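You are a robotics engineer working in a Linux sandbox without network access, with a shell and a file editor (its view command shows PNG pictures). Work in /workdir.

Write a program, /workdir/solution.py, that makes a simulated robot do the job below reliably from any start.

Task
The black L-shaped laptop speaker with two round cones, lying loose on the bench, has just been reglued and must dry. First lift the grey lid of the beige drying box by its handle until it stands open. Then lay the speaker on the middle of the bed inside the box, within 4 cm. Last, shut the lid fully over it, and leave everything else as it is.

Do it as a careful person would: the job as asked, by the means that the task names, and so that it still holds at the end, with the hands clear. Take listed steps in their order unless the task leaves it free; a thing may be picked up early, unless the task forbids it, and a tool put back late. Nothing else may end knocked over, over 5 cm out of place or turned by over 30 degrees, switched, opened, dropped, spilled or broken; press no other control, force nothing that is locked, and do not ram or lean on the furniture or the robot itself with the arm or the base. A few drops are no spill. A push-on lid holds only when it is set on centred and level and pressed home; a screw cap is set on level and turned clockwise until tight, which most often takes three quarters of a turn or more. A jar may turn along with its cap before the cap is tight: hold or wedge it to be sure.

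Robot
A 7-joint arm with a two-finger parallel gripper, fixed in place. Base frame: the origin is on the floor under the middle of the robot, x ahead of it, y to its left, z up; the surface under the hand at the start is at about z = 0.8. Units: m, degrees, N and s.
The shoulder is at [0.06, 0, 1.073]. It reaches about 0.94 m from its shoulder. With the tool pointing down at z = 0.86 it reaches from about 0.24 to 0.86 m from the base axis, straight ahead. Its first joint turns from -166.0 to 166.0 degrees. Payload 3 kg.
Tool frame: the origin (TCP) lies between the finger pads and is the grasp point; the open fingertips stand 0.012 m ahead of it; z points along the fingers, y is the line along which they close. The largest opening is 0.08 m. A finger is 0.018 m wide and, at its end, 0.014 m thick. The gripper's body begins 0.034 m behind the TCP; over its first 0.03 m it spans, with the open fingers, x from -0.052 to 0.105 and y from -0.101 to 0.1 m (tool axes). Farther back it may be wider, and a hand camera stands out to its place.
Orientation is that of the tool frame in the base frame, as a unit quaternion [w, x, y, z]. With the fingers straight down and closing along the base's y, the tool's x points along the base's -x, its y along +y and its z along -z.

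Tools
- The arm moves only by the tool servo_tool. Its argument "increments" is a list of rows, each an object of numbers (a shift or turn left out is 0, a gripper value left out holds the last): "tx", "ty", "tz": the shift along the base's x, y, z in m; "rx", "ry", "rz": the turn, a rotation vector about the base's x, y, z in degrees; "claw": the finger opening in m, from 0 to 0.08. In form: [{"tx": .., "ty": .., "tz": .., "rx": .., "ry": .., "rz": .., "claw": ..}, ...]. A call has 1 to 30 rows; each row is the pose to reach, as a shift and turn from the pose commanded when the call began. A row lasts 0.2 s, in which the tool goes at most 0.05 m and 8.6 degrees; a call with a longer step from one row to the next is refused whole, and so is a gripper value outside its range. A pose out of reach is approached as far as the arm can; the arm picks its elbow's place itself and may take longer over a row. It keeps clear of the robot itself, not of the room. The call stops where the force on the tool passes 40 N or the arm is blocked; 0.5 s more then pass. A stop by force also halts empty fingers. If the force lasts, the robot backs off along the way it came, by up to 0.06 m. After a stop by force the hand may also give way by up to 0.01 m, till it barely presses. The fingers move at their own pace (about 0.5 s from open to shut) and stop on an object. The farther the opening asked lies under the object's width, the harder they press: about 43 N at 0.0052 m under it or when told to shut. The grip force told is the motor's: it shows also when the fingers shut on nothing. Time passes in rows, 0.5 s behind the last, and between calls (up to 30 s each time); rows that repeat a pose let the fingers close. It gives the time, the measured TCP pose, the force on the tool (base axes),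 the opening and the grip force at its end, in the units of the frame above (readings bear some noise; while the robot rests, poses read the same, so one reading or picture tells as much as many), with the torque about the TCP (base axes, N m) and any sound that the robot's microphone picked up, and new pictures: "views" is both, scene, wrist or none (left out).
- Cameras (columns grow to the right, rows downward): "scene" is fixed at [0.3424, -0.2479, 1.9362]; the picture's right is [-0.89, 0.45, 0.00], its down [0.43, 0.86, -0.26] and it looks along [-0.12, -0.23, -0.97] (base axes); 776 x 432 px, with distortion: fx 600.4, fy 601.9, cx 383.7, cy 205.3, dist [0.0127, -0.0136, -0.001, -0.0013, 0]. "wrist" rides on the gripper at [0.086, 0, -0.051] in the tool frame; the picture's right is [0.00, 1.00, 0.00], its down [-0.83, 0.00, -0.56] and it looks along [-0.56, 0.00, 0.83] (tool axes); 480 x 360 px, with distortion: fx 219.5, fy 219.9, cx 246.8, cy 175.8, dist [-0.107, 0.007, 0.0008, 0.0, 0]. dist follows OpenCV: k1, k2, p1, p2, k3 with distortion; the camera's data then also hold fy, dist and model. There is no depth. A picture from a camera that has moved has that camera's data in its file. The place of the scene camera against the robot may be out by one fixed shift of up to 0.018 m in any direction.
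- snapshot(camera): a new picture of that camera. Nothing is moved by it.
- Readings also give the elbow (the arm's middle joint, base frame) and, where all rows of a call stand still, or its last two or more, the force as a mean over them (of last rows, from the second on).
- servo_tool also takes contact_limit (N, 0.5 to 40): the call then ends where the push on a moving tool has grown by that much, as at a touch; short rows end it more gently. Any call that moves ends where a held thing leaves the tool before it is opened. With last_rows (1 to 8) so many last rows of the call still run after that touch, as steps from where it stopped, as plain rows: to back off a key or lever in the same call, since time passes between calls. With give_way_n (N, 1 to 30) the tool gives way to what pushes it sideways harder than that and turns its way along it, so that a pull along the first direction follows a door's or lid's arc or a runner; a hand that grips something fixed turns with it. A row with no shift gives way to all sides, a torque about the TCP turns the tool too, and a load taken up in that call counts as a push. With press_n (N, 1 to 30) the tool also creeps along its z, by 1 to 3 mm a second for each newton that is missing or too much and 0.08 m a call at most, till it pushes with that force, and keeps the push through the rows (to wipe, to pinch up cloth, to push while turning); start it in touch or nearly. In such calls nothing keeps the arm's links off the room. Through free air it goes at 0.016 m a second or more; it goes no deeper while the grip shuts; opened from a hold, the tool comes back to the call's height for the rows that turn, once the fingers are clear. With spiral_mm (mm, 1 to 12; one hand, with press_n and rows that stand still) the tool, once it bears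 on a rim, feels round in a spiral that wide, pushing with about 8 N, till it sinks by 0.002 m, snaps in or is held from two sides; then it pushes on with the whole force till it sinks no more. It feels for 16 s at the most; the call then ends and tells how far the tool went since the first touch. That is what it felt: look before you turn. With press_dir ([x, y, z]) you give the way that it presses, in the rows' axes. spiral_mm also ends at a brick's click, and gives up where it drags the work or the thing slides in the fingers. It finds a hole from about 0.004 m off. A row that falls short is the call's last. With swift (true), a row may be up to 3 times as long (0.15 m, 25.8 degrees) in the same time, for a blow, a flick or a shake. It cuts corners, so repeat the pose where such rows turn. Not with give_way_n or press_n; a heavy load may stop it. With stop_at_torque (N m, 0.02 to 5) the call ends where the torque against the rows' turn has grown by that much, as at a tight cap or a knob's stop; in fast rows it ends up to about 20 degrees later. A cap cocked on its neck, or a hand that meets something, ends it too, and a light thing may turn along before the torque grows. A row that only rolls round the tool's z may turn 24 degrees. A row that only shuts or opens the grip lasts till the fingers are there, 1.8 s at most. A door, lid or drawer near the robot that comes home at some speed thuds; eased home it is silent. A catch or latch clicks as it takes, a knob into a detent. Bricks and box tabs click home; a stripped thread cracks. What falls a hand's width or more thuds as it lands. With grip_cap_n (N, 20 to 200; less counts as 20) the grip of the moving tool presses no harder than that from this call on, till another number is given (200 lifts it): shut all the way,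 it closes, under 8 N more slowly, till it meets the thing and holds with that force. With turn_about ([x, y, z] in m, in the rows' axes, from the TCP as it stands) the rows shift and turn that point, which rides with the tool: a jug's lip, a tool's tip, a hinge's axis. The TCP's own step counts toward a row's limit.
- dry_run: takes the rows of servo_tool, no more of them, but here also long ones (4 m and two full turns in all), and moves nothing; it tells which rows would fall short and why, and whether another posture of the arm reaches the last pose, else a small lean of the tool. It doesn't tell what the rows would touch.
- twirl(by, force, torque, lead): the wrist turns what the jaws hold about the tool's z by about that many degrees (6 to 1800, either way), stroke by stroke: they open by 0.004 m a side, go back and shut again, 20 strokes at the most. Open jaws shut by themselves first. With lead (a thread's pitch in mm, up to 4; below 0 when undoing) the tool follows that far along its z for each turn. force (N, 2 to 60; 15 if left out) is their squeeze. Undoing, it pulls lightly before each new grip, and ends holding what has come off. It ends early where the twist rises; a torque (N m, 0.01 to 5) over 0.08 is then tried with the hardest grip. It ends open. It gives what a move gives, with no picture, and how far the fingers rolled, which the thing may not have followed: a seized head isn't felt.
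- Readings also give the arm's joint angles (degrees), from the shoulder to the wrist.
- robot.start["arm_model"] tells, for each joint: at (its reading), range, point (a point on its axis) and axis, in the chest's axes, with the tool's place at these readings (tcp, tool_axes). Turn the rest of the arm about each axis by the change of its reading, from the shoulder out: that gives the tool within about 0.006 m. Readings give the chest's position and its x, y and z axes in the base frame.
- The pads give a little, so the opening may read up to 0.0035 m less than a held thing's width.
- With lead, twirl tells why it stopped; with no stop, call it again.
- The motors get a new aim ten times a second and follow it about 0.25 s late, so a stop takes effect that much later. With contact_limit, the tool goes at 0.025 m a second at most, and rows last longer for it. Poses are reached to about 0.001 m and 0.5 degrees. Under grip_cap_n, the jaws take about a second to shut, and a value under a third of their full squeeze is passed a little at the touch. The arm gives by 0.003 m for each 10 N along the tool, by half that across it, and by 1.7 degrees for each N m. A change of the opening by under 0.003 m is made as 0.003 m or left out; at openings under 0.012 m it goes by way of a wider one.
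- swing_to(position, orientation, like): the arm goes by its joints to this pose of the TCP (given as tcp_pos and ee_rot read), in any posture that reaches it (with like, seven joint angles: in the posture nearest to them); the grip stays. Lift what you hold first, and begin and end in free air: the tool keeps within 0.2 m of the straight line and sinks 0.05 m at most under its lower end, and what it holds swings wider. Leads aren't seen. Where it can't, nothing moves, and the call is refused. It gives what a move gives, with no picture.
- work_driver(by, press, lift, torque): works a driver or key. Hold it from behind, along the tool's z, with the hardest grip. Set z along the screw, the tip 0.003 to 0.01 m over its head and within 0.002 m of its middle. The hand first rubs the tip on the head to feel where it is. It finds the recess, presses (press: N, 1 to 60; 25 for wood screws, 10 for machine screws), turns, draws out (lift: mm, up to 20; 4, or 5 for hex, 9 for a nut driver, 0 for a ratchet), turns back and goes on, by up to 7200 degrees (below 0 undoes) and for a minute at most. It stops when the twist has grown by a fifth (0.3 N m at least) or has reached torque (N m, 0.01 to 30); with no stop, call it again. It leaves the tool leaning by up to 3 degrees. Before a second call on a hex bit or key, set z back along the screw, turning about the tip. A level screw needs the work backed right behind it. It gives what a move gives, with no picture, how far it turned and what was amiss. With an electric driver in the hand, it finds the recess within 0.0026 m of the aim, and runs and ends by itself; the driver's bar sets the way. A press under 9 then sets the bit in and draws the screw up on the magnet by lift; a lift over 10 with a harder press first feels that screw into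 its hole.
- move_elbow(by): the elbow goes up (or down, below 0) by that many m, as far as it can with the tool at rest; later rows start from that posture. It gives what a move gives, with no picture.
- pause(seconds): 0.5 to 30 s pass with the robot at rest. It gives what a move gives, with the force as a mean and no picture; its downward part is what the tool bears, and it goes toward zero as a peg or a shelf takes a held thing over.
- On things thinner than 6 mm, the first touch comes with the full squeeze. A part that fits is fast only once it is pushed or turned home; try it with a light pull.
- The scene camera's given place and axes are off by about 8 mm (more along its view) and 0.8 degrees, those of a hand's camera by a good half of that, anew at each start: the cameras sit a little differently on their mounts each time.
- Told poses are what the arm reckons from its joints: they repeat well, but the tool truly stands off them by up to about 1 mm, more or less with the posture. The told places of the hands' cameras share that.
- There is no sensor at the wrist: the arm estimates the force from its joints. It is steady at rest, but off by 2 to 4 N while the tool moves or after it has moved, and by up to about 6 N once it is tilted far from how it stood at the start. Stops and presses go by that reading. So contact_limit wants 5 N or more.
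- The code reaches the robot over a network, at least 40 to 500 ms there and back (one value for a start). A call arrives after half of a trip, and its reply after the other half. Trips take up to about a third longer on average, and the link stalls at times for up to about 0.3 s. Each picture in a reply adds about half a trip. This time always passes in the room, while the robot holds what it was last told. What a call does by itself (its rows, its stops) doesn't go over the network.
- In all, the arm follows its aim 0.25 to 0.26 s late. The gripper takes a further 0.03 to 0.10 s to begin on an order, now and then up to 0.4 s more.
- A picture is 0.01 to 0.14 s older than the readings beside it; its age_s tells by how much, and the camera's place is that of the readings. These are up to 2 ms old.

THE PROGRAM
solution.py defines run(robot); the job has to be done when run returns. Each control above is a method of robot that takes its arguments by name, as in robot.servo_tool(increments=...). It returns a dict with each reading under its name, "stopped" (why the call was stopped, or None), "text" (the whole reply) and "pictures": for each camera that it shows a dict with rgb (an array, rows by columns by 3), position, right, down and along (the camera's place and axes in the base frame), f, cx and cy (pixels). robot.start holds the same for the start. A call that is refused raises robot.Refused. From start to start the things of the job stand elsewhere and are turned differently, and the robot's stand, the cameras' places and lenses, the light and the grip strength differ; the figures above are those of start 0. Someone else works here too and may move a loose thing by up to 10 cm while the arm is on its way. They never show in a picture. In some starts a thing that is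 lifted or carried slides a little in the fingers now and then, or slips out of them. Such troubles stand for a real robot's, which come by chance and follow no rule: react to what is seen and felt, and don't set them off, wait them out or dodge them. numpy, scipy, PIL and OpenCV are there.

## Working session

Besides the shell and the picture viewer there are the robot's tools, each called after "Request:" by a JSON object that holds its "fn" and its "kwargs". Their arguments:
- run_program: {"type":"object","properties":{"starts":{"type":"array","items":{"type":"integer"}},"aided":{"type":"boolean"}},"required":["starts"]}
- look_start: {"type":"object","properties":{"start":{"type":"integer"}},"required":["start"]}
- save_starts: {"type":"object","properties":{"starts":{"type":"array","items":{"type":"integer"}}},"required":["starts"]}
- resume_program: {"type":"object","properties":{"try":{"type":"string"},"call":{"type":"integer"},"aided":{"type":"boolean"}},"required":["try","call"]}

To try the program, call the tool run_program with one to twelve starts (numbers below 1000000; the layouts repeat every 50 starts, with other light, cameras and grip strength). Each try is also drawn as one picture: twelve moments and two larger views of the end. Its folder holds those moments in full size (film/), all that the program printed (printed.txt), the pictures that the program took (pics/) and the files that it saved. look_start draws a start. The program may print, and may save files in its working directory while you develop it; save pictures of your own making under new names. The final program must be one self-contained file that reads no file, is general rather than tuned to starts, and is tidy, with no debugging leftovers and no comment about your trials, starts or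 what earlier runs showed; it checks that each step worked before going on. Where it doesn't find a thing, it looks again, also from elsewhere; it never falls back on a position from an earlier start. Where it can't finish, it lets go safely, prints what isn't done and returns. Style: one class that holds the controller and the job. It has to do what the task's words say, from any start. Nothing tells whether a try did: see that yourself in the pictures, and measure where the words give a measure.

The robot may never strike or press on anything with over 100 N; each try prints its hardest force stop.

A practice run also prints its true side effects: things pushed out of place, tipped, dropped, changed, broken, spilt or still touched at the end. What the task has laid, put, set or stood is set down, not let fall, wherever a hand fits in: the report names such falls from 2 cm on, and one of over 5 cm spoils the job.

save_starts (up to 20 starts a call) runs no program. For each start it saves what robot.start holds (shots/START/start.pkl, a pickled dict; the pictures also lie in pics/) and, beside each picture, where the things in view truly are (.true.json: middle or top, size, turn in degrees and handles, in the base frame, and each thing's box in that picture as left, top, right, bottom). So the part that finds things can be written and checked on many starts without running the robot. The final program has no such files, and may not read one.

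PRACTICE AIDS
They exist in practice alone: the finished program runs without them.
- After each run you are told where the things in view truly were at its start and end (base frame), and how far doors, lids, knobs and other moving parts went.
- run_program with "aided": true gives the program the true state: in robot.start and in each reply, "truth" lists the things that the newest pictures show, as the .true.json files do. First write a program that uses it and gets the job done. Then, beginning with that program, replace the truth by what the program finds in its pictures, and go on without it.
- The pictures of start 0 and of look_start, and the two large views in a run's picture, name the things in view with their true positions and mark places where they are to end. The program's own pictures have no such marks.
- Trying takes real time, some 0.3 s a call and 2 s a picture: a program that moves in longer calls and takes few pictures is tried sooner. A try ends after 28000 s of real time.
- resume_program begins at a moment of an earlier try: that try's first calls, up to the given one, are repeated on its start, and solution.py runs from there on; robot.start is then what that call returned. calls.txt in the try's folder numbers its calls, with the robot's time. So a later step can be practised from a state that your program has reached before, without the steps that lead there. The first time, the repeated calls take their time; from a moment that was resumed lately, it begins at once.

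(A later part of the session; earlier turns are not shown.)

```bash
cd /workdir && wc -l dev/*.py && cat dev/main.py
```

```text
    57 dev/base.py
     7 dev/e1.py
    20 dev/e2.py
    33 dev/e3.py
    27 dev/e4.py
    16 dev/e5.py
    75 dev/fitbox.py
    25 dev/fitlid.py
    34 dev/fitspk.py
    45 dev/fitspk2.py
    43 dev/geo.py
     8 dev/inhand.py
    19 dev/kin.py
   748 dev/main.py
   619 dev/main_v0.py
    41 dev/off.py
    14 dev/t_hand.py
    11 dev/t_scene.py
    62 dev/wrap.py
  1904 total
"""Open the drying box, lay the laptop speaker on its bed and shut the lid again.

Things are found by matching painted templates in top views, and then measured by fitting their
outlines to the edges in the wrist camera's pictures. Poses are 4 x 4 matrices; units are m and
degrees.
"""
import cv2
import numpy as np
from scipy.ndimage import gaussian_filter1d, map_coordinates
from scipy.optimize import least_squares
from scipy.spatial.transform import Rotation

BENCH = 0.8


def rectangle(x0, x1, y0, y1):
    return np.array([(x0, y0), (x1, y0), (x1, y1), (x0, y1)])


def disc(x, y, radius):
    angles = np.linspace(0, 2 * np.pi, 16, endpoint=False)
    return np.column_stack([x + radius * np.cos(angles), y + radius * np.sin(angles)])


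# The box's frame: on the bench under the middle of the bed, x towards the hinge, z up.
# A shape is (outline, lower height, upper height, whether it is darker than what surrounds it).
PANEL = (rectangle(-0.110, -0.0594, -0.1197, 0.1197), 0.0356, 0.0356, True)
DISPLAY = (rectangle(-0.0984, -0.072, 0.0119, 0.0825), 0.0362, 0.0362, False)
LID = (rectangle(-0.0535, 0.0529, -0.1226, 0.1226), 0.062, 0.0666, True)
LID_INSIDE = (LID[0], 0.062, 0.062, True)
HINGE = np.array([0.054, 0.0, 0.067])
BAR = np.array([-0.040, 0.0, 0.094])
BED, RIM = 0.036, 0.062
CHAMBER = (0.0494, 0.118)

# The speaker's frame: under its middle, with its block towards -x and its tail towards +y.
SPEAKER_EDGES = np.array([
    (-35.8, 37.9, 0.9), (-36.2, 4.5, 5.0), (-35.5, 0.9, 5.3), (-6.7, -3.4, 5.3), (-8.4, -89.3, 5.0),
    (16.8, -93.0, 6.2), (20.3, -55.4, 6.8), (34.8, -57.3, 7.2), (34.8, -34.4, 6.1), (33.7, -12.0, 6.0),
    (29.3, -11.0, 6.0), (31.4, -1.0, 3.5), (32.8, 16.0, 7.1), (31.3, 54.9, 7.1), (29.0, 94.6, 4.0),
    (19.2, 90.4, 4.6), (22.4, 75.5, 4.4), (24.1, 32.1, 1.3)]) / 1000
SPEAKER = (SPEAKER_EDGES[:, :2], SPEAKER_EDGES[:, 2], 0.0106, True)
RING = (0.012, -0.025)
# A grip is (where on the speaker, the heading of the hand, the width between the fingers).
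BLOCK_GRIPS = [((-0.0215, 0.0177, 0), yaw, 0.0372) for yaw in (-6.8, 173.2)]
PLATE_GRIPS = [((0.0055, -0.070, 0), yaw, 0.0269) for yaw in (86.8, -93.2)]

# A template is a list of layers (height, painted polygons); the first polygon bounds the layer.
BOX_TEMPLATE = [
    (0.036, [(rectangle(-0.116, -0.057, -0.126, 0.126), (150, 143, 122)),
             (PANEL[0], (38, 38, 40)), (DISPLAY[0], (122, 140, 122)),
             (disc(-0.085, 0.103, 0.013), (140, 45, 40)), (disc(-0.085, 0.103, 0.007), (40, 40, 40))]),
    (0.066, [(rectangle(-0.050, 0.072, -0.145, 0.145), (150, 150, 148)), (LID[0], (58, 68, 80))])]

FINGER_REACH, FINGER_WIDTH, FINGER_THICKNESS = 0.012, 0.018, 0.014
CAMERA_CORNER = (0.105, 0, -0.034)
WIDE_OPEN = 0.08


def frame(shift=(0, 0, 0), turn=(0, 0, 0)):
    """The pose with this shift and this rotation vector, or a stack of such poses."""
    rotation = Rotation.from_rotvec(np.array(turn, float), degrees=True).as_matrix()
    pose = np.zeros(rotation.shape[:-2] + (4, 4))
    pose[..., :3, :3], pose[..., :3, 3], pose[..., 3, 3] = rotation, shift, 1
    return pose


def carry(pose, points):
    return np.asarray(points) @ pose[:3, :3].T + pose[:3, 3]


def rotation_vector(matrix):
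    return Rotation.from_matrix(matrix[:3, :3]).as_rotvec(degrees=True)


def heading(vector):
    return np.degrees(np.arctan2(vector[1], vector[0]))


def wrap(angle):
    return (angle + 180) % 360 - 180


def hand(place, pitch=0.0, roll=0.0, yaw=0.0):
    """A tool pose: fingers down and leaning towards +x by pitch, the camera behind at roll 0."""
    return frame(place, (0, 0, yaw)) @ frame(turn=(0, 180 - pitch, 0)) @ frame(turn=(0, 0, roll))


def backed(pose, distance):
    return pose @ frame((0, 0, -distance))


def raised(pose, height):
    return frame((0, 0, height)) @ pose


def lid_frame(angle):
    """Takes points of the shut lid to where they are at this angle, in the box's frame."""
    return frame(HINGE, (0, angle, 0)) @ frame(-HINGE)


def span(first, last, step):
    return np.linspace(first, last, int(np.ceil(abs(last - first) / step)) + 1)


def silhouette(shape, eye):
    """Points on a shape's outline as seen from eye, with tangents and normals to the bright side."""
    corners, lows, high, dark = shape
    points, tangents, normals = [], [], []
    for start, end, low in zip(corners, np.roll(corners, -1, axis=0), np.broadcast_to(lows, len(corners))):
        length = np.linalg.norm(end - start)
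        if length < 0.008:
            continue
        along = (end - start) / length
        outward = np.array([along[1], -along[0]])
        side_seen = (eye[:2] - start) @ outward > 0
        height = low if side_seen == (eye[2] > high) else high
        for distance in span(0.004, length - 0.004, max(0.003, length / 20)):
            points.append([*(start + distance * along), height])
            tangents.append([*along, 0])
            normals.append([*(outward if dark else -outward), 0])
    return np.array(points), np.array(tangents), np.array(normals)


class DryingJob:
    """The controller, the measuring and the three steps of the job."""

    def __init__(self, robot):
        self.robot = robot
        self.state = robot.start
        self.aim = self.tool()
        self.mount = np.zeros(6)
        self.box = None
        self.lid_angle = 0.0
        self.speaker = None
        self.held = None
        self.random = np.random.default_rng(0)
        model = robot.start["arm_model"]
        joints = np.array(model["point"]) + robot.start["chest position"]
        offset = joints[6] - joints[5]
        flange = np.array(model["axis"][6])
        self.shoulder = joints[1]
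        self.arm_length = np.linalg.norm(joints[3] - joints[1]) + np.linalg.norm(joints[5] - joints[3])
        self.wrist_back = (np.array(model["tcp"]) - model["point"][5]) @ flange
        self.wrist_aside = np.linalg.norm(offset - (offset @ flange) * flange)
        self.roll_middle = np.mean(model["range"][6])

    # ------------------------------------------------------------------ moving

    def tool(self):
        w, x, y, z = self.state["ee_rot"]
        return frame(self.state["tcp_pos"], Rotation.from_quat([x, y, z, w]).as_rotvec(degrees=True))

    def slack(self, pose):
        """How much farther the arm could stretch with the tool at this pose."""
        ray = pose[:3, 3] - self.shoulder
        along = ray @ pose[:3, 2]
        across = np.sqrt(ray @ ray - along ** 2)
        return self.arm_length - np.hypot(along - self.wrist_back, across - self.wrist_aside)

    def row(self, pose):
        values = [*(pose[:3, 3] - self.aim[:3, 3]), *rotation_vector(pose @ np.linalg.inv(self.aim))]
        return dict(zip(("tx", "ty", "tz", "rx", "ry", "rz"), map(float, values)))

    def in_reach(self, poses):
        reply = self.robot.dry_run(increments=[self.row(pose) for pose in poses])
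        return "would fall short" not in reply

    def move(self, poses, step=0.04, claw=None, **options):
        """Passes through the poses in rows of at most step; tells whether the tool got there."""
        path, last = [], self.aim
        for pose in poses:
            shift, turn = pose[:3, 3] - last[:3, 3], rotation_vector(pose @ np.linalg.inv(last))
            count = int(max(np.linalg.norm(shift) / step, np.linalg.norm(turn) / min(8, 300 * step))) + 1
            for part in np.arange(1, count + 1) / count:
                between = frame(turn=part * turn) @ last
                between[:3, 3] = last[:3, 3] + part * shift
                path.append(between)
            last = pose
        path.append(last)
        grip = {} if claw is None else {"claw": claw}
        for first in range(0, len(path), 30):
            part = path[first:first + 30]
            self.state = self.robot.servo_tool(increments=[self.row(pose) | grip for pose in part], **options)
            error = np.linalg.inv(part[-1]) @ self.tool()
            shift, turn = error[:3, 3], rotation_vector(error)
            if self.state["stopped"] or np.linalg.norm(shift) > 0.005 or np.linalg.norm(turn) > 3:
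                self.aim = self.tool()
                return False
            self.aim = part[-1] @ frame(0.3 * shift, 0.3 * turn)
        return True

    def jaws(self, opening, **options):
        self.state = self.robot.servo_tool(increments=[{"claw": opening}] * 3, **options)
        return self.state["opening"]

    def route(self, start, goal, other_way=False):
        """Poses round the robot from start to goal, turning the way that suits the last joint."""
        rays = [pose[:3, 3] - self.shoulder for pose in (start, goal)]
        bearings = [heading(ray) for ray in rays]
        radii = [np.hypot(*ray[:2]) for ray in rays]
        rolls = [wrap(bearing - heading(-pose[:3, 0]) - self.roll_middle)
                 for bearing, pose in zip(bearings, (start, goal))]
        swing = wrap(bearings[1] - bearings[0])
        spin = swing - (rolls[1] - rolls[0])
        if other_way:
            spin -= np.copysign(360, spin)
        lean = rotation_vector(frame(turn=(0, 0, -spin)) @ goal @ np.linalg.inv(start))
        count = int(max(abs(spin) / 45, abs(swing) / 20)) + 1
        poses = []
        for part in np.arange(1, count + 1) / count:
            pose = frame(turn=(0, 0, part * spin)) @ frame(turn=part * lean) @ start
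            ray = (np.interp(part, (0, 1), radii), 0, rays[0][2] + part * (rays[1][2] - rays[0][2]))
            pose[:3, 3] = carry(frame(self.shoulder, (0, 0, bearings[0] + part * swing)), ray)
            poses.append(pose)
        return poses

    def plan(self, goal, then=()):
        """The route from here to goal on which the arm can also go on through then, or None."""
        for other_way in (False, True):
            poses = self.route(self.aim, goal, other_way)
            if self.in_reach(poses + list(then)):
                return poses
        return None

    def travel(self, goal, **options):
        poses = self.plan(goal)
        return poses is not None and self.move(poses, **options)

    # ------------------------------------------------------------------ seeing

    def view(self, camera, reply=None):
        """A picture with its camera's pose, taken now unless a reply is given."""
        picture = (reply or self.robot.snapshot(camera=camera))["pictures"][camera]
        axes = np.column_stack([picture["right"], picture["down"], picture["along"]])
        rgb = np.asarray(picture["rgb"], np.float32)
        return {"rgb": rgb, "grey": rgb.mean(axis=2), "on_hand": camera == "wrist",
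                "pose": frame(picture["position"], rotation_vector(axes)),
                "focal": np.array([picture["f"], picture.get("fy", picture["f"])]),
                "centre": np.array([picture["cx"], picture["cy"]]),
                "dist": np.array(picture.get("dist", np.zeros(5))),
                "tool": self.tool(), "opening": self.state["opening"]}

    def camera(self, view, mount=None):
        """The camera's pose; that of the wrist camera is corrected for how it sits on its mount."""
        mount = self.mount if mount is None else mount
        return view["pose"] @ frame(mount[:3], mount[3:]) if view["on_hand"] else view["pose"]

    @staticmethod
    def pixels(view, camera, points):
        local = carry(np.linalg.inv(camera), points)
        x, y = np.moveaxis(local[..., :2] / np.maximum(local[..., 2:], 1e-3), -1, 0)
        k1, k2, p1, p2, k3 = view["dist"]
        r2 = x * x + y * y
        near = np.minimum(r2, 3.5)
        scale = 1 + near * (k1 + near * (k2 + near * k3))
        bent = np.stack([x * scale + 2 * p1 * x * y + p2 * (near + 2 * x * x) * (r2 < 3.5),
                         y * scale + 2 * p2 * x * y + p1 * (near + 2 * y * y) * (r2 < 3.5)], axis=-1)
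        return bent * view["focal"] + view["centre"]

    def shown(self, view, camera, points):
        """Which points lie in the picture and are not behind the fingers or the gripper's body."""
        spots = self.pixels(view, camera, points)
        inside = np.all((spots > 5) & (spots < np.array(view["grey"].shape[::-1]) - 6), axis=-1)
        inside &= (points - camera[:3, 3]) @ camera[:3, 2] > 0.02
        if not view["on_hand"]:
            return inside
        to_tool = np.linalg.inv(view["tool"])
        eye, local = carry(to_tool, camera[:3, 3]), carry(to_tool, points)
        for face in (FINGER_WIDTH / 2 + 0.002, -FINGER_WIDTH / 2):
            part = (eye[0] - face) / np.maximum(eye[0] - local[..., 0], 1e-6)
            crossing = eye + part[..., None] * (local - eye)
            aside, ahead = np.abs(crossing[..., 1]) - view["opening"] / 2, crossing[..., 2]
            finger = (ahead < FINGER_REACH + 0.002) & (aside > -0.002) & (aside < 0.021 - 0.3 * ahead)
            inside &= ~((part < 1) & (finger | (ahead < -0.028)))
        return inside

    def top_view(self, view, centre, half, cell, height):
        """The plane at this height as an array over base x and y, and where it is in sight."""
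        ticks = np.arange(-half, half, cell)
        x, y = np.meshgrid(centre[0] + ticks, centre[1] + ticks, indexing="ij")
        points = np.stack([x, y, np.full_like(x, height)], axis=-1)
        camera = self.camera(view)
        spots = self.pixels(view, camera, points).astype(np.float32)
        blur = max(0.3, 0.4 * cell * view["focal"][0] / (camera[2, 3] - height))
        image = cv2.remap(cv2.GaussianBlur(view["rgb"], (0, 0), blur), spots, None, cv2.INTER_LINEAR)
        seen = self.shown(view, camera, points)
        image[~seen] = np.median(view["rgb"].reshape(-1, 3)[::7], axis=0)
        return image, seen

    @staticmethod
    def paint(polygons, yaw, cell):
        """A template layer turned by yaw, and its mask, both centred on the thing's origin."""
        fine = 4
        size = 2 * int(np.linalg.norm(polygons[0][0], axis=1).max() / cell + 1) + 1
        canvas = np.zeros((size * fine, size * fine, 4), np.uint8)
        for corners, colour in polygons:
            spots = corners @ frame(turn=(0, 0, yaw))[:2, :2].T / cell * fine + (size * fine - 1) / 2
            cv2.fillPoly(canvas, [np.round(spots[:, ::-1]).astype(np.int32)], (*colour, 255))
        canvas = cv2.resize(canvas.astype(np.float32), (size, size), interpolation=cv2.INTER_AREA)
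        return canvas[..., :3], (canvas[..., 3] > 254).astype(np.float32)

    def match(self, view, template, centre, half, cell, yaws, level=BENCH):
        """The best places for a template round centre, as (score, pose), best first."""
        images = [self.top_view(view, centre, half, cell, level + height)[0] for height, _ in template]
< truncated lines 327-477 >
...elf):
        """Measures the box and its lid; a lid that is not where it should be gets a second look."""
        expected, views = self.lid_angle, []
        poses = [hand((-0.07, -0.02, 0.20), 22, -90), hand((-0.17, -0.02, 0.13), 35, -90)]
        for pose in poses[::-1 if 30 < expected < 75 else 1] + [hand((-0.19, -0.03, 0.23), 5, -45)]:
            if self.travel(self.box @ pose, claw=WIDE_OPEN):
                views.append(self.view("wrist"))
                if self.measure_box(views) and (len(views) > 1 or abs(self.lid_angle - expected) < 5):
                    return self.lid_angle
        raise RuntimeError("the box and its lid could not be made out")

    # ------------------------------------------------------------------ the lid

    def at_lid(self, angle, point, pitch, ahead, above):
        """The tool pose, jaws one above the other, with a point of the lid so far ahead and above."""
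        pose = hand(carry(lid_frame(angle), point), pitch, -90)
        return self.box @ pose @ frame((0, above, -ahead))

    def grip_pose(self, angle):
        return self.at_lid(angle, BAR, 40, 0.004, 0)

    def hook_pose(self, angle, play=0.0):
        """The upper finger is through the handle and bears on the bar with its back."""
        pitch = min(40, 90 - angle + np.interp(angle, (50, 75), (0, 15)))
        return self.at_lid(angle, BAR, pitch, 0.004, WIDE_OPEN / 2 + 0.020 + play)

    def push_pose(self, angle):
        """The upper fingertip bears on the lid's inner face, near its edge."""
        return self.at_lid(angle, (BAR[0], 0, LID[1]), 50, FINGER_REACH, WIDE_OPEN / 2 + FINGER_THICKNESS - 0.001)

    def pull_pose(self, angle):
        """The upper pad lies over the lid's edge."""
        pitch = np.interp(angle, (40, 90), (45, 52))
        return self.at_lid(angle, (LID[0][0, 0], 0, LID[2]), pitch, FINGER_REACH - 0.011, WIDE_OPEN / 2)

    def widest(self, pose_at, limit):
        """The largest lid angle up to limit at which the arm still reaches pose_at(angle)."""
        return max((angle for angle in range(50, limit + 1) if self.slack(pose_at(angle)) > 0.005), default=50)

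    def swing_lid(self, pose_at, start, end):
        self.lid_angle = end
        self.move([pose_at(angle) for angle in span(start, end, 2)], 0.006)

    def swing_by_handle(self, start, end):
        """Grips the handle's bar, turns the lid from start to end and lets go."""
        grip = self.grip_pose(start)
        if self.move([backed(grip, 0.04)], claw=0.022 if start < 20 else 0.016):
            if self.move([grip], 0.008, contact_limit=8) and self.jaws(0.0, grip_cap_n=20) > 0.004:
                self.swing_lid(self.grip_pose, start, end)
            self.jaws(0.014)
        self.move([backed(self.aim, 0.05)], 0.012)

    def lift_by_hook(self, start, end):
        """Puts one finger through the handle and raises the lid with it."""
        hook = self.hook_pose(start, 0.0035)
        if self.move([backed(hook, 0.045)]) and self.move([hook], 0.008, contact_limit=8):
            self.swing_lid(self.hook_pose, start, end)
        self.move([backed(self.aim, 0.05)], 0.012)

    def push_open(self, start, end):
        if self.move([self.push_pose(start - 20)]):
            self.swing_lid(self.push_pose, start - 10, end)
        self.move([backed(self.aim, 0.05)], 0.012)

    def pull_forward(self, start, end):
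        """Reaches over the lid's edge and draws it down to where the handle can be gripped."""
        pull = self.pull_pose(start)
        over = raised(pull, 0.03)
        if self.move([backed(over, 0.05), over]) and self.move([pull], 0.008):
            self.swing_lid(self.pull_pose, start, end)
        self.move([backed(self.aim, 0.05)], 0.012)

    def open_lid(self):
        """Raises the lid by its handle as far as the arm can, and then eases it wide open."""
        hooked = self.widest(self.hook_pose, 92)
        wide = min(self.widest(self.pull_pose, 100) - 2, self.widest(self.push_pose, 98))
        for _ in range(8):
            angle = self.look_at_box()
            if angle < 46:
                self.swing_by_handle(angle, 51)
            elif angle < hooked - 8:
                self.lift_by_hook(angle, hooked)
            elif angle < wide - 3:
                self.push_open(angle, wide)
            else:
                return
        if self.look_at_box() < 75:
            raise RuntimeError("the lid would not stand open")

    def shut_lid(self):
        for _ in range(7):
            angle = self.look_at_box()
            if angle > 50:
                self.pull_forward(angle, 44)
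            elif angle > 0.8:
                self.swing_by_handle(angle, -1)
            else:
                return
        raise RuntimeError("the lid would not shut")

    # ------------------------------------------------------------------ the speaker

    def clarity(self, view, poses, reach):
        """For each pose, how well the speaker's outline and ring part dark from bright there."""
        camera = self.camera(view)
        points, _, across = self.outline(view, camera, SPEAKER, poses[0])
        ring, body = (np.insert(disc(*RING, radius), 2, SPEAKER[2], axis=1) for radius in (0.0135, 0.018))
        sides = np.array([[*points, *body], [*points, *ring]])
        sides = sides[:, None] @ poses[:, :3, :3].swapaxes(1, 2) + poses[:, None, :3, 3]
        spots = self.pixels(view, camera, sides)
        step = reach * view["focal"][0] / np.linalg.norm(poses[0, :3, 3] - camera[:3, 3]) * across
        spots[:, :, :len(points)] += np.array([-step, step])[:, None]
        dark, bright = (cv2.remap(view["grey"], side, None, cv2.INTER_LINEAR) + 10 for side in spots.astype(np.float32))
        marks = np.clip(np.log(bright / dark) / 0.4, -1, 1)
        seen = self.shown(view, camera, sides[1])
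        return (np.sum(marks * seen, axis=1) + 0.4 * (seen[0].sum() - seen.sum(axis=1))) / max(seen[0].sum(), 40)

    def measure_speaker(self, views, pose, spread, pivot=np.eye(4)):
        """Seeks the speaker round a pose, by shifts and turns in the pivot's axes of about spread."""
        best = np.zeros((1, 6))
        for shrink, reach in ((1, 0.004), (0.4, 0.003), (0.2, 0.002), (0.1, 0.0015), (0.05, 0.001)):
            drawn = best[self.random.integers(len(best), size=800)]
            drawn = np.vstack([best, drawn + self.random.normal(size=drawn.shape) * spread * shrink])
            poses = pose @ pivot @ frame(drawn[:, :3], drawn[:, 3:]) @ np.linalg.inv(pivot)
            scores = np.mean([self.clarity(view, poses, reach) for view in views], axis=0)
            best = drawn[np.argsort(-scores)[:20]]
        return poses[scores.argmax()], scores.max()

    def match_speaker(self, view, centre, half, cell, level=BENCH):
        outline = SPEAKER[0]
        margin = cv2.convexHull(np.vstack([outline + step for step in disc(0, 0, 0.012)]).astype(np.float32))[:, 0]
        template = [(0.008, [(margin, (150, 150, 150)), (outline, (45, 45, 45))])]
        return self.match(view, template, centre, half, cell, np.arange(0, 360, 6), level)

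    def in_box_frame(self, pose):
        return np.linalg.inv(self.box) @ pose

    def look_on_bench(self, place):
        """Looks down on this place of the bench; tells whether the speaker lies about there."""
        ray = place - self.shoulder
        pitch = np.interp(np.hypot(*ray[:2]), (0.25, 0.7), (-25, 20))
        if not self.travel(backed(hand((*place[:2], BENCH), pitch, 0, heading(ray)), 0.22), claw=WIDE_OPEN):
            return False
        view = self.view("wrist")
        for _, pose in self.match_speaker(view, place, 0.33, 0.003):
            pose, clarity = self.measure_speaker([view], pose, (0.003, 0.003, 0, 0, 0, 3))
            if clarity > 0.62:
                self.speaker = pose
                return True
        return False

    def look_in_box(self):
        """Looks into the box from two sides; tells whether the speaker lies in it or on it."""
        views = []
        for pose in (hand((-0.05, -0.02, 0.20), 22, -90), hand((-0.06, 0.03, 0.17), 22, -90)):
            if self.travel(self.box @ pose, claw=WIDE_OPEN):
                views.append(self.view("wrist"))
        pose, clarity = self.measure_speaker(views, self.bed_pose(), (0.006, 0.01, 0, 0, 0, 3))
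        if clarity > 0.42:
            self.speaker = pose
        return clarity > 0.42

    def find_speaker(self):
        """Looks for the speaker where it was last, and then all along the bench."""
        if self.speaker is None:
            hints = self.match_speaker(self.view("scene", self.robot.start), self.shoulder, 0.6, 0.004)
            self.speaker = hints[0][1]
        if self.in_box_frame(self.speaker)[0, 3] > -0.17 and self.look_in_box():
            return
        ahead = heading(self.box[:3, 3] - self.shoulder)
        fan = [carry(frame(self.shoulder, (0, 0, ahead + swing)), (radius, 0, 0))
               for radius, swing in ((0.33, 0), (0.33, 35), (0.33, -35), (0.55, 0))]
        if not any(self.look_on_bench(place) for place in [self.speaker[:3, 3], *fan]) and not self.look_in_box():
            raise RuntimeError("the speaker was not found")

    def still_there(self):
        """Measures the speaker again from where the hand is; tells whether it lies as it did."""
        pose, clarity = self.measure_speaker([self.view("wrist")], self.speaker, (0.004, 0.004, 0.001, 0.5, 0.5, 2))
        if clarity > 0.42:
            self.speaker = pose
        return clarity > 0.42

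    def still_held(self):
        """Tells whether the speaker is in the fingers, and notes how it sits in them now."""
        if self.state["opening"] < 0.02:
            return False
        view, spread = self.view("wrist"), (0.004, 0.0007, 0.003, 0.5, 7, 0.5)
        self.speaker, clarity = self.measure_speaker([view], self.tool() @ self.held, spread, np.linalg.inv(self.held))
        self.held = np.linalg.inv(self.tool()) @ self.speaker
        return True

    def speaker_grip(self, speaker, grip, pitch):
        """The tool pose for a grip, with the fingertips just above what the speaker lies on."""
        lean = np.radians(pitch)
        height = 0.0015 + FINGER_REACH * np.cos(lean) + FINGER_WIDTH / 2 * abs(np.sin(lean))
        return speaker @ frame(grip[0], (0, 0, grip[1])) @ hand(((0.007 - height) * np.tan(lean), 0, height), pitch)

    def bed_pose(self):
        return self.box @ frame((0.002, 0, BED), (0, 0, 2))

    def grip_choices(self):
        """Grips with their pitches: first those with which the arm can reach into the box."""
        needed = min((pitch for pitch in range(6, 19)
                      if self.slack(self.speaker_grip(self.bed_pose(), BLOCK_GRIPS[0], pitch)) > 0.01), default=18)
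        yield from ((BLOCK_GRIPS[0], pitch) for pitch in (needed, needed - 5))
        yield from ((grip, pitch) for pitch in (0, -15, -30) for grip in BLOCK_GRIPS + PLATE_GRIPS)

    def pick_up(self):
        """Grips the speaker, checking on the way that it still lies there; tells whether it is held."""
        for grip, pitch in self.grip_choices():
            pose = self.speaker_grip(self.speaker, grip, pitch)
            poses = self.plan(raised(pose, 0.06), [pose])
            if poses:
                break
        else:
            raise RuntimeError("the speaker lies out of reach")
        if self.move(poses) and self.still_there():
            pose = self.speaker_grip(self.speaker, grip, pitch)
            if self.move([raised(pose, 0.025)], claw=grip[2] + 0.02):
                self.move([pose], 0.006, contact_limit=8)
            if np.linalg.norm(self.tool()[:3, 3] - pose[:3, 3]) < 0.005 and self.still_there():
                self.held = np.linalg.inv(pose) @ self.speaker
                if abs(self.jaws(0.0, grip_cap_n=45) - grip[2]) < 0.005:
                    return True
                self.jaws(grip[2] + 0.02)
        self.held = None
        self.move([raised(self.aim, 0.07)], 0.015)
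        return False

    def laying_pose(self, target, limit):
        """The tool pose that lays the speaker at target, leaning by up to limit if it must, or None."""
        corners = np.insert(SPEAKER[0], 2, 0, axis=1)
        for lean in sorted(range(-limit, limit + 1), key=abs):
            pose = target @ np.linalg.inv(self.held) @ frame(turn=(0, lean, 0))
            pose = raised(pose, target[2, 3] - carry(pose @ self.held, corners)[:, 2].min())
            if carry(pose, CAMERA_CORNER)[2] > target[2, 3] + 0.005 and self.slack(pose) > 0.008:
                return pose
        return None

    def pose_on_bed(self):
        """The tool pose that lays the speaker on the bed, or None if the grip does not allow it."""
        pose = self.laying_pose(self.bed_pose(), 10)
        fits = pose is not None and self.in_box_frame(pose)[0, 0] < -0.8 and self.in_box_frame(pose)[0, 2] > -0.2
        return pose if fits else None

    def set_down(self, pose):
        """Lowers the speaker till it rests, lets go and backs away."""
        if self.move([raised(pose, 0.015)], 0.008, contact_limit=8):
            self.move([raised(pose, -0.002)], 0.004, contact_limit=6)
        self.let_go()

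    def let_go(self):
        self.speaker, self.held = self.tool() @ self.held, None
        self.jaws(min(self.state["opening"] + 0.014, WIDE_OPEN))
        self.move([raised(self.aim, 0.07)], 0.015)

    def deliver(self):
        """Carries the speaker low over the bench to the bed, or to where it can be gripped better."""
        rest = self.box @ frame((-0.46, 0, 0))
        if not self.move([raised(self.aim, 0.025)], 0.01) or not self.still_held():
            return self.let_go()
        for stops in ([(-0.42, 0.025)], [(-0.19, 0.025)], [(-0.155, 0.052), (-0.095, 0.076), (0, 0.076)]):
            pose = self.pose_on_bed()
            if pose is None:
                pose = self.laying_pose(rest, 40)
                if self.travel(raised(pose, 0.025), step=0.025) and self.still_held():
                    return self.set_down(self.laying_pose(rest, 40))
                return self.let_go()
            poses = [frame(self.box[:3, :3] @ (back, 0, height - BED)) @ pose for back, height in stops]
            arrived = self.travel(poses[0], step=0.025) if len(poses) == 1 else self.move(poses, 0.02)
            if not (arrived and self.still_held()):
                return self.let_go()
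        self.set_down(self.pose_on_bed())

    def lay_speaker(self):
        for _ in range(8):
            self.find_speaker()
            if np.linalg.norm(self.in_box_frame(self.speaker)[:3, 3] - (0, 0, BED)) < 0.03:
                return
            if self.pick_up():
                self.deliver()
        raise RuntimeError("the speaker could not be laid on the bed")

    def run(self):
        self.find_box()
        self.open_lid()
        self.lay_speaker()
        self.shut_lid()
        self.travel(self.box @ hand((-0.42, 0, 0.27)))


def run(robot):
    DryingJob(robot).run()
```

```bash
cd /workdir && cat dev/wrap.py && cat dev/off.py && cat dev/kin.py && ls runs
```

```text
# ---- development wrapper
import sys, pickle, time as _time, traceback
np.set_printoptions(precision=4, suppress=True, linewidth=220)
class Spy:
    def __init__(s, r):
        s.r = r; s.start = r.start; s.Refused = r.Refused; s.truth = {}; s.n = 0; s.clock = 0; s.note(r.start); s.maxf = 0
    def note(s, o):
        for t in o.get("truth") or []: s.truth[t["name"]] = t
        s.clock = o.get("clock", s.clock)
    def __getattr__(s, name):
        def call(**k):
            o = getattr(s.r, name)(**k); s.n += 1; s.note(o)
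            if "wrist_force" in o and name != "snapshot":
                f = np.linalg.norm(o["wrist_force"])
                if o.get("sound") or o.get("sounds"): print("   sound", o.get("sound") or o.get("sounds"))
                if o["stopped"] or f > 7: print(f"   #{s.n} {name} t={o['clock']} stopped={o['stopped']} F={o['wrist_force']} p={o['tcp_pos']} q={o['joint angles']}")
            return o
        return call
_out = open("log.txt", "w")
_print = print
def print(*a, **k):
    _print(*a, file=_out, flush=True)
    if a and str(a[0]).startswith(("END", "Not", "!!")): _print(*a)
class DevJob(DryingJob):
    views = []
    def tb(s):
        t = s.robot.truth.get("glue drying box lid")
        if not t: return None
        ax = np.array(t["axis"], float); ax /= np.linalg.norm(ax); u = np.cross(ax, [0, 0, 1.]); o = np.array(t["pivot"]) - 0.054 * u; o[2] = 0.8
        return frame(o, (0, 0, heading(u)))
    def ts(s):
        t = s.robot.truth.get("left-channel speaker")
        return t and frame(np.array(t["centre"]) - (0, 0, 0.0053), (0, 0, t["yaw"] + 90))
    def err(s, a, b):
        if a is None: return ""
        e = np.linalg.inv(a) @ b; return f"err {(e[:3,3]*1000).round(1)} {rotation_vector(e).round(1)}"
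    def view(s, camera, reply=None):
        v = super().view(camera, reply)
        s.views.append({**{k: x for k, x in v.items() if k not in ("rgb", "grey")}, "rgb": v["rgb"].astype(np.uint8), "n": s.robot.n, "mount": s.mount, "box": s.box, "held": s.held, "truth": dict(s.robot.truth)})
        return v
    def move(s, poses, *a, **k):
        ok = super().move(poses, *a, **k)
        if not ok: print(f"   #{s.robot.n} move short: {s.err(poses[-1], s.tool())} q={s.state['joint angles']}")
        return ok
    def survey_box(s, box):
        ok = super().survey_box(box); print(f"#{s.robot.n} survey", ok, "coarse", s.err(s.tb(), box), "fine", s.err(s.tb(), s.box) if ok else "", "mount", s.mount); return ok
    def measure_box(s, views):
        ok = super().measure_box(views); print(f"#{s.robot.n} t={s.robot.clock} lid {ok} {s.lid_angle:.1f} true {s.robot.truth.get('glue drying box lid', {}).get('now')}", s.err(s.tb(), s.box)); return ok
    def measure_speaker(s, views, pose, *a, **k):
        r = super().measure_speaker(views, pose, *a, **k)
        t = s.robot.truth.get("left-channel speaker", {})
        if VERBOSE: print(f"#{s.robot.n} {sys._getframe(1).f_code.co_name} {r[1]:.2f} at {s.in_box_frame(r[0])[:3,3].round(3)} chg {s.err(pose, r[0])[4:]}", s.err(s.ts(), r[0]), t.get("tilt"))
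        return r
VERBOSE = True
def run(robot):
    job = DevJob(Spy(robot))
    try: job.run()
    except Exception: print("!!", traceback.format_exc())
    finally: pickle.dump(job.views, open("views.pkl", "wb"))
    print("END t", job.robot.clock, "calls", job.robot.n)
import sys,pickle,glob; sys.path.insert(0,'/workdir/dev')
from main import *
np.set_printoptions(precision=4,suppress=True,linewidth=200)
class R: pass
def job():
    r=R(); r.start=pickle.load(open('/workdir/shots/9/start.pkl','rb')); return DryingJob(r)
def views(n):
    n=str(n); a,_,b=n.partition(':')
    d=glob.glob(f'/workdir/runs/{int(a):03d}_start{b or "*"}')[0]
    vs=pickle.load(open(d+'/views.pkl','rb'))
    for v in vs: v['rgb']=v['rgb'].astype(np.float32); v['grey']=v['rgb'].mean(2)
    return vs
def tb(v):
    t=v['truth'].get("glue drying box lid")
    if not t: return None
    ax=np.array(t["axis"],float); ax/=np.linalg.norm(ax); u=np.cross(ax,[0,0,1.]); o=np.array(t["pivot"])-0.054*u; o[2]=0.8
    return frame(o,(0,0,heading(u)))
def ts(v):
    t=v['truth'].get("left-channel speaker")
    return t and frame(np.array(t["centre"])-(0,0,0.0053),(0,0,t["yaw"]+90))
def err(a,b):
    e=np.linalg.inv(a)@b; return f"{(e[:3,3]*1000).round(1)} {rotation_vector(e).round(1)}"
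def draw(j,v,parts=(),sc=1.0,gain=1.0,label=None):
    im=np.clip(255*(v['rgb'][:,:,::-1]/255)**(1/gain),0,255).astype(np.uint8)
    im=cv2.resize(im,None,fx=sc,fy=sc,interpolation=cv2.INTER_CUBIC)
    cam=j.camera(v)
    for k,(shape,pose) in enumerate(parts):
        p,_,_=silhouette(shape,carry(np.linalg.inv(pose),cam[:3,3])); P=carry(pose,p)
        for s,ok in zip(j.pixels(v,cam,P),j.shown(v,cam,P)):
            if ok: cv2.circle(im,tuple(int(x) for x in np.round(((s+.5)*sc-.5)*16)),12,[(0,0,255),(0,255,0),(255,0,0),(0,255,255)][k%4],-1,cv2.LINE_AA,4)
    cv2.putText(im,str(v['n']) if label is None else label,(5,20),0,0.7,(0,255,255),2)
    return im
def sheet(ims,cols,name='/workdir/view/a.png'):
    h=max(i.shape[0] for i in ims); w=max(i.shape[1] for i in ims)
    ims=[cv2.copyMakeBorder(i,0,h-i.shape[0],0,w-i.shape[1],0) for i in ims]
    while len(ims)%cols: ims.append(ims[0]*0)
    cv2.imwrite(name,np.vstack([np.hstack(ims[k:k+cols]) for k in range(0,len(ims),cols)]))
if __name__=='__main__':
    j=job(); vs=views(sys.argv[1]); ns=list(map(int,sys.argv[2:]))
    sel=[v for v in vs if v['on_hand'] and (not ns or v['n'] in ns)]
    sheet([draw(j,v,(),1.0 if len(sel)<=12 else 0.7) for v in sel],(3 if len(sel)<=9 else 4) if len(sel)<=12 else 5)
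import sys; sys.path.insert(0,'/workdir/dev')
from geo import *
from scipy.spatial.transform import Rotation as Rot
S0=pickle.load(open('/workdir/shots/0/start.pkl','rb')); M=S0['arm_model']
CH=np.array([0,0,1.073])
def frames(q):
    T=np.eye(4); out=[]
    for k in range(7):
        a=np.array(M['axis'][k]);a/=np.linalg.norm(a); p=np.array(M['point'][k])+CH
        R=Rot.from_rotvec(a*np.radians(q[k]-M['at'][k])).as_matrix()
        D=np.eye(4);D[:3,:3]=R;D[:3,3]=p-R@p
        T=T@D; out.append((T[:3,:3]@p+T[:3,3],T[:3,:3]@a))
    return out,T[:3,:3]@(np.array(M['tcp'])+CH)+T[:3,3],T[:3,:3]@np.array(M['tool_axes']).T
def slack(p,R,sh):
    d=p-sh; a=d@R[:,2]; return 0.7194-np.hypot(a-0.2071,np.sqrt(d@d-a*a)-0.088)
def rot(axis,deg): 
    a=np.array(axis,float); return Rot.from_rotvec(a/np.linalg.norm(a)*np.radians(deg)).as_matrix()
def T(pitch,roll=0,yaw=0,beta=0):
    return rot([0,0,1],yaw)@rot([0,1,0],-pitch)@np.diag([-1.,1,-1])@rot([0,0,1],roll)@rot([0,1,0],beta)
003_start9
004_start9
005_start19
006_start10
007_start9
008_start19
008_start9
009_start0
009_start19
009_start2
009_start23
009_start5
009_start7
```

```bash
cd /workdir && sed -n 280,440p dev/main.py
```

```text
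        ticks = np.arange(-half, half, cell)
        x, y = np.meshgrid(centre[0] + ticks, centre[1] + ticks, indexing="ij")
        points = np.stack([x, y, np.full_like(x, height)], axis=-1)
        camera = self.camera(view)
        spots = self.pixels(view, camera, points).astype(np.float32)
        blur = max(0.3, 0.4 * cell * view["focal"][0] / (camera[2, 3] - height))
        image = cv2.remap(cv2.GaussianBlur(view["rgb"], (0, 0), blur), spots, None, cv2.INTER_LINEAR)
        seen = self.shown(view, camera, points)
        image[~seen] = np.median(view["rgb"].reshape(-1, 3)[::7], axis=0)
        return image, seen

    @staticmethod
    def paint(polygons, yaw, cell):
        """A template layer turned by yaw, and its mask, both centred on the thing's origin."""
        fine = 4
        size = 2 * int(np.linalg.norm(polygons[0][0], axis=1).max() / cell + 1) + 1
        canvas = np.zeros((size * fine, size * fine, 4), np.uint8)
        for corners, colour in polygons:
            spots = corners @ frame(turn=(0, 0, yaw))[:2, :2].T / cell * fine + (size * fine - 1) / 2
            cv2.fillPoly(canvas, [np.round(spots[:, ::-1]).astype(np.int32)], (*colour, 255))
        canvas = cv2.resize(canvas.astype(np.float32), (size, size), interpolation=cv2.INTER_AREA)
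        return canvas[..., :3], (canvas[..., 3] > 254).astype(np.float32)

    def match(self, view, template, centre, half, cell, yaws, level=BENCH):
        """The best places for a template round centre, as (score, pose), best first."""
        images = [self.top_view(view, centre, half, cell, level + height)[0] for height, _ in template]
        sums = []
        for yaw in yaws:
            total = 0
            for image, (_, polygons) in zip(images, template):
                colours, mask = self.paint(polygons, yaw, cell)
                count = mask.sum()
                colours = (colours - (colours * mask[..., None]).sum((0, 1)) / count) * mask[..., None]
                product = sum(cv2.filter2D(image[..., k], -1, colours[..., k]) for k in range(3))
                variance = cv2.filter2D((image ** 2).sum(axis=2), -1, mask)
                variance -= (cv2.filter2D(image, -1, mask) ** 2).sum(axis=2) / count
                total += product / np.sqrt((np.maximum(variance, 0) + 150 * count) * (colours ** 2).sum())
            sums.append(total / len(template))
        scores, turns = np.max(sums, axis=0), np.argmax(sums, axis=0)
        places, apart = [], int(0.06 / cell)
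        for _ in range(3):
            i, j = np.unravel_index(scores.argmax(), scores.shape)
            place = (centre[0] - half + i * cell, centre[1] - half + j * cell, level)
            places.append((float(scores[i, j]), frame(place, (0, 0, yaws[turns[i, j]]))))
            scores[max(i - apart, 0):i + apart, max(j - apart, 0):j + apart] = -1
        return places

    def outline(self, view, camera, shape, pose):
        """Points on a shape's outline, their places in the picture and the way to its bright side."""
        points, tangents, normals = silhouette(shape, carry(np.linalg.inv(pose), camera[:3, 3]))
        spots, ahead, bright = (self.pixels(view, camera, carry(pose, points + 1e-4 * way))
                                for way in (0, tangents, normals))
        across = (ahead - spots)[:, ::-1] * (-1, 1) / (np.linalg.norm(ahead - spots, axis=1, keepdims=True) + 1e-9)
        return points, spots, across * np.sign(np.sum(across * (bright - spots), axis=1, keepdims=True))

    def edges(self, view, camera, shape, pose, width):
        """Seeks a shape's outline within width pixels of where the pose puts it.

        Gives the outline's points that are in sight, their places and normals in the picture,
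        how far along each normal the strongest edge lies, and that edge's strength.
        """
        outline = self.outline(view, camera, shape, pose)
        keep = self.shown(view, camera, carry(pose, outline[0]))
        points, spots, across = (values[keep] for values in outline)
        along = across[:, ::-1] * (-1, 1)
        offsets = np.arange(-width - 0.5, width + 0.6, 0.25)
        lines = spots[:, None] + across[:, None] * offsets[:, None]
        profile = sum(map_coordinates(view["grey"], (lines + side * along[:, None]).T[::-1], order=1,
                                      mode="nearest").T for side in (-1.5, 0, 1.5)) / 3
        slope = gaussian_filter1d(profile[:, 4:] - profile[:, :-4], 1.5, axis=1)
        peak = np.clip(slope.argmax(axis=1), 1, slope.shape[1] - 2)
        before, top, after = (slope[np.arange(len(peak)), peak + k] for k in (-1, 0, 1))
        nudge = np.clip((before - after) / (2 * (before - 2 * top + after) - 1e-9), -1, 1)
        return points, spots, across, offsets[2:-2][peak] + 0.25 * nudge, top

    def fit(self, views, model, spread, widths):
        """Fits a model's outlines to the pictures' edges, seeking within each of widths in turn.

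        model(values) gives the camera's mount and a list of (shape, pose); the values are about
        0 +- spread. Gives the values and, for each view and shape, the share of outline found.
        """
        values = np.zeros(len(spread))

        def misfit(values):
            mount, parts = model(values)
            cameras = [self.camera(view, mount) for view in views]
            gaps = [np.sum((self.pixels(views[i], cameras[i], carry(parts[j][1], points)) - spots) * across, axis=1)
                    for i, j, points, spots, across in marks]
            return np.concatenate(gaps + [0.3 * values / spread])

        shares = np.zeros((len(views), len(model(values)[1])))
        for turn, width in enumerate([*widths, 2]):
            mount, parts = model(values)
            marks = []
            for i, view in enumerate(views):
                for j, part in enumerate(parts):
                    points, spots, across, offset, strength = self.edges(view, self.camera(view, mount), *part, width)
                    good = (strength > 3) & (np.abs(offset) < width - 0.2)
                    marks.append((i, j, points[good], (spots + across * offset[:, None])[good], across[good]))
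                    shares[i, j] = np.sum(good & (np.abs(offset) < 1.5)) / max(len(good), 20)
            if turn < len(widths):
                values = least_squares(misfit, values, loss="cauchy", f_scale=max(0.4, width / 4),
                                       x_scale=spread, max_nfev=10).x
        return values, shares

    # ------------------------------------------------------------------ the box

    def box_parts(self, box, angle):
        return [(PANEL, box), (DISPLAY, box), (LID, box @ lid_frame(angle))]

    def find_box(self):
        """Finds the box in the scene camera's picture, or else from the hand, and measures it."""
        bearing = heading(self.aim[:3, 3] - self.shoulder)
        for swing in (None, 0, -45, 45, -90, 90):
            if swing is None:
                views = [self.view("scene", self.robot.start)]
            else:
                self.travel(frame(self.shoulder, (0, 0, bearing + swing)) @ hand((0.42, 0, 0.08), 10))
                views = [self.view("scene"), self.view("wrist")]
            for view in views:
                for score, box in self.match(view, BOX_TEMPLATE, self.shoulder, 1.15, 0.005, np.arange(0, 360, 6)):
                    facing = (box[:3, 3] - self.shoulder) @ box[:3, 0] > 0.4
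                    near = self.slack(box @ hand(BAR, 40, -90)) > 0
                    if score > 0.5 and facing and near and self.survey_box(box):
                        return
        raise RuntimeError("the drying box was not found")

    def survey_box(self, box):
        """Looks at the box from several sides, and fits its pose and the wrist camera's mount."""
        self.travel(box @ hand((-0.42, 0, 0.27)), claw=WIDE_OPEN)
        self.move([box @ hand((-0.2, -0.02, 0.24))])
        view = self.view("wrist")
        yaws = heading(box[:3, 0]) + np.arange(-30, 31, 2)
        score, found = self.match(view, BOX_TEMPLATE, box[:3, 3], 0.3, 0.003, yaws)[0]
        if score > 0.55:
            views = [view]
            for pose in (hand((-0.10, 0, 0.17), 8), hand((-0.16, -0.03, 0.16), 0, -45), hand((-0.09, 0, 0.17), 35, -90)):
                self.move([found @ pose])
                views.append(self.view("wrist"))

            def model(values):
                return values[3:], self.box_parts(found @ frame((*values[:2], 0), (0, 0, values[2])), 0)

            spread = np.array([0.01, 0.01, 2] + [0.005] * 3 + [0.6] * 3)
            values, shares = self.fit(views, model, spread, (30, 20, 12, 8, 5, 3, 2))
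            if shares[:, :2].min() > 0.6:
                self.mount, self.box = values[3:], model(values)[1][0][1]
                return True
        self.move([box @ hand((-0.42, 0, 0.27))])
        return False

    def measure_box(self, views):
        """Updates the box's pose and the lid's angle from pictures; tells whether both showed."""
        def body(values):
            return self.mount, self.box_parts(start @ frame((*values[:2], 0), (0, 0, values[2])), 0)[:2]

        def lid(values):
            return self.mount, [(LID, self.box @ lid_frame(rough + values[0]))]

        start, spread = self.box, np.array([0.01, 0.01, 2])
        values, shares = self.fit(views, body, spread, (6, 4, 2))
```

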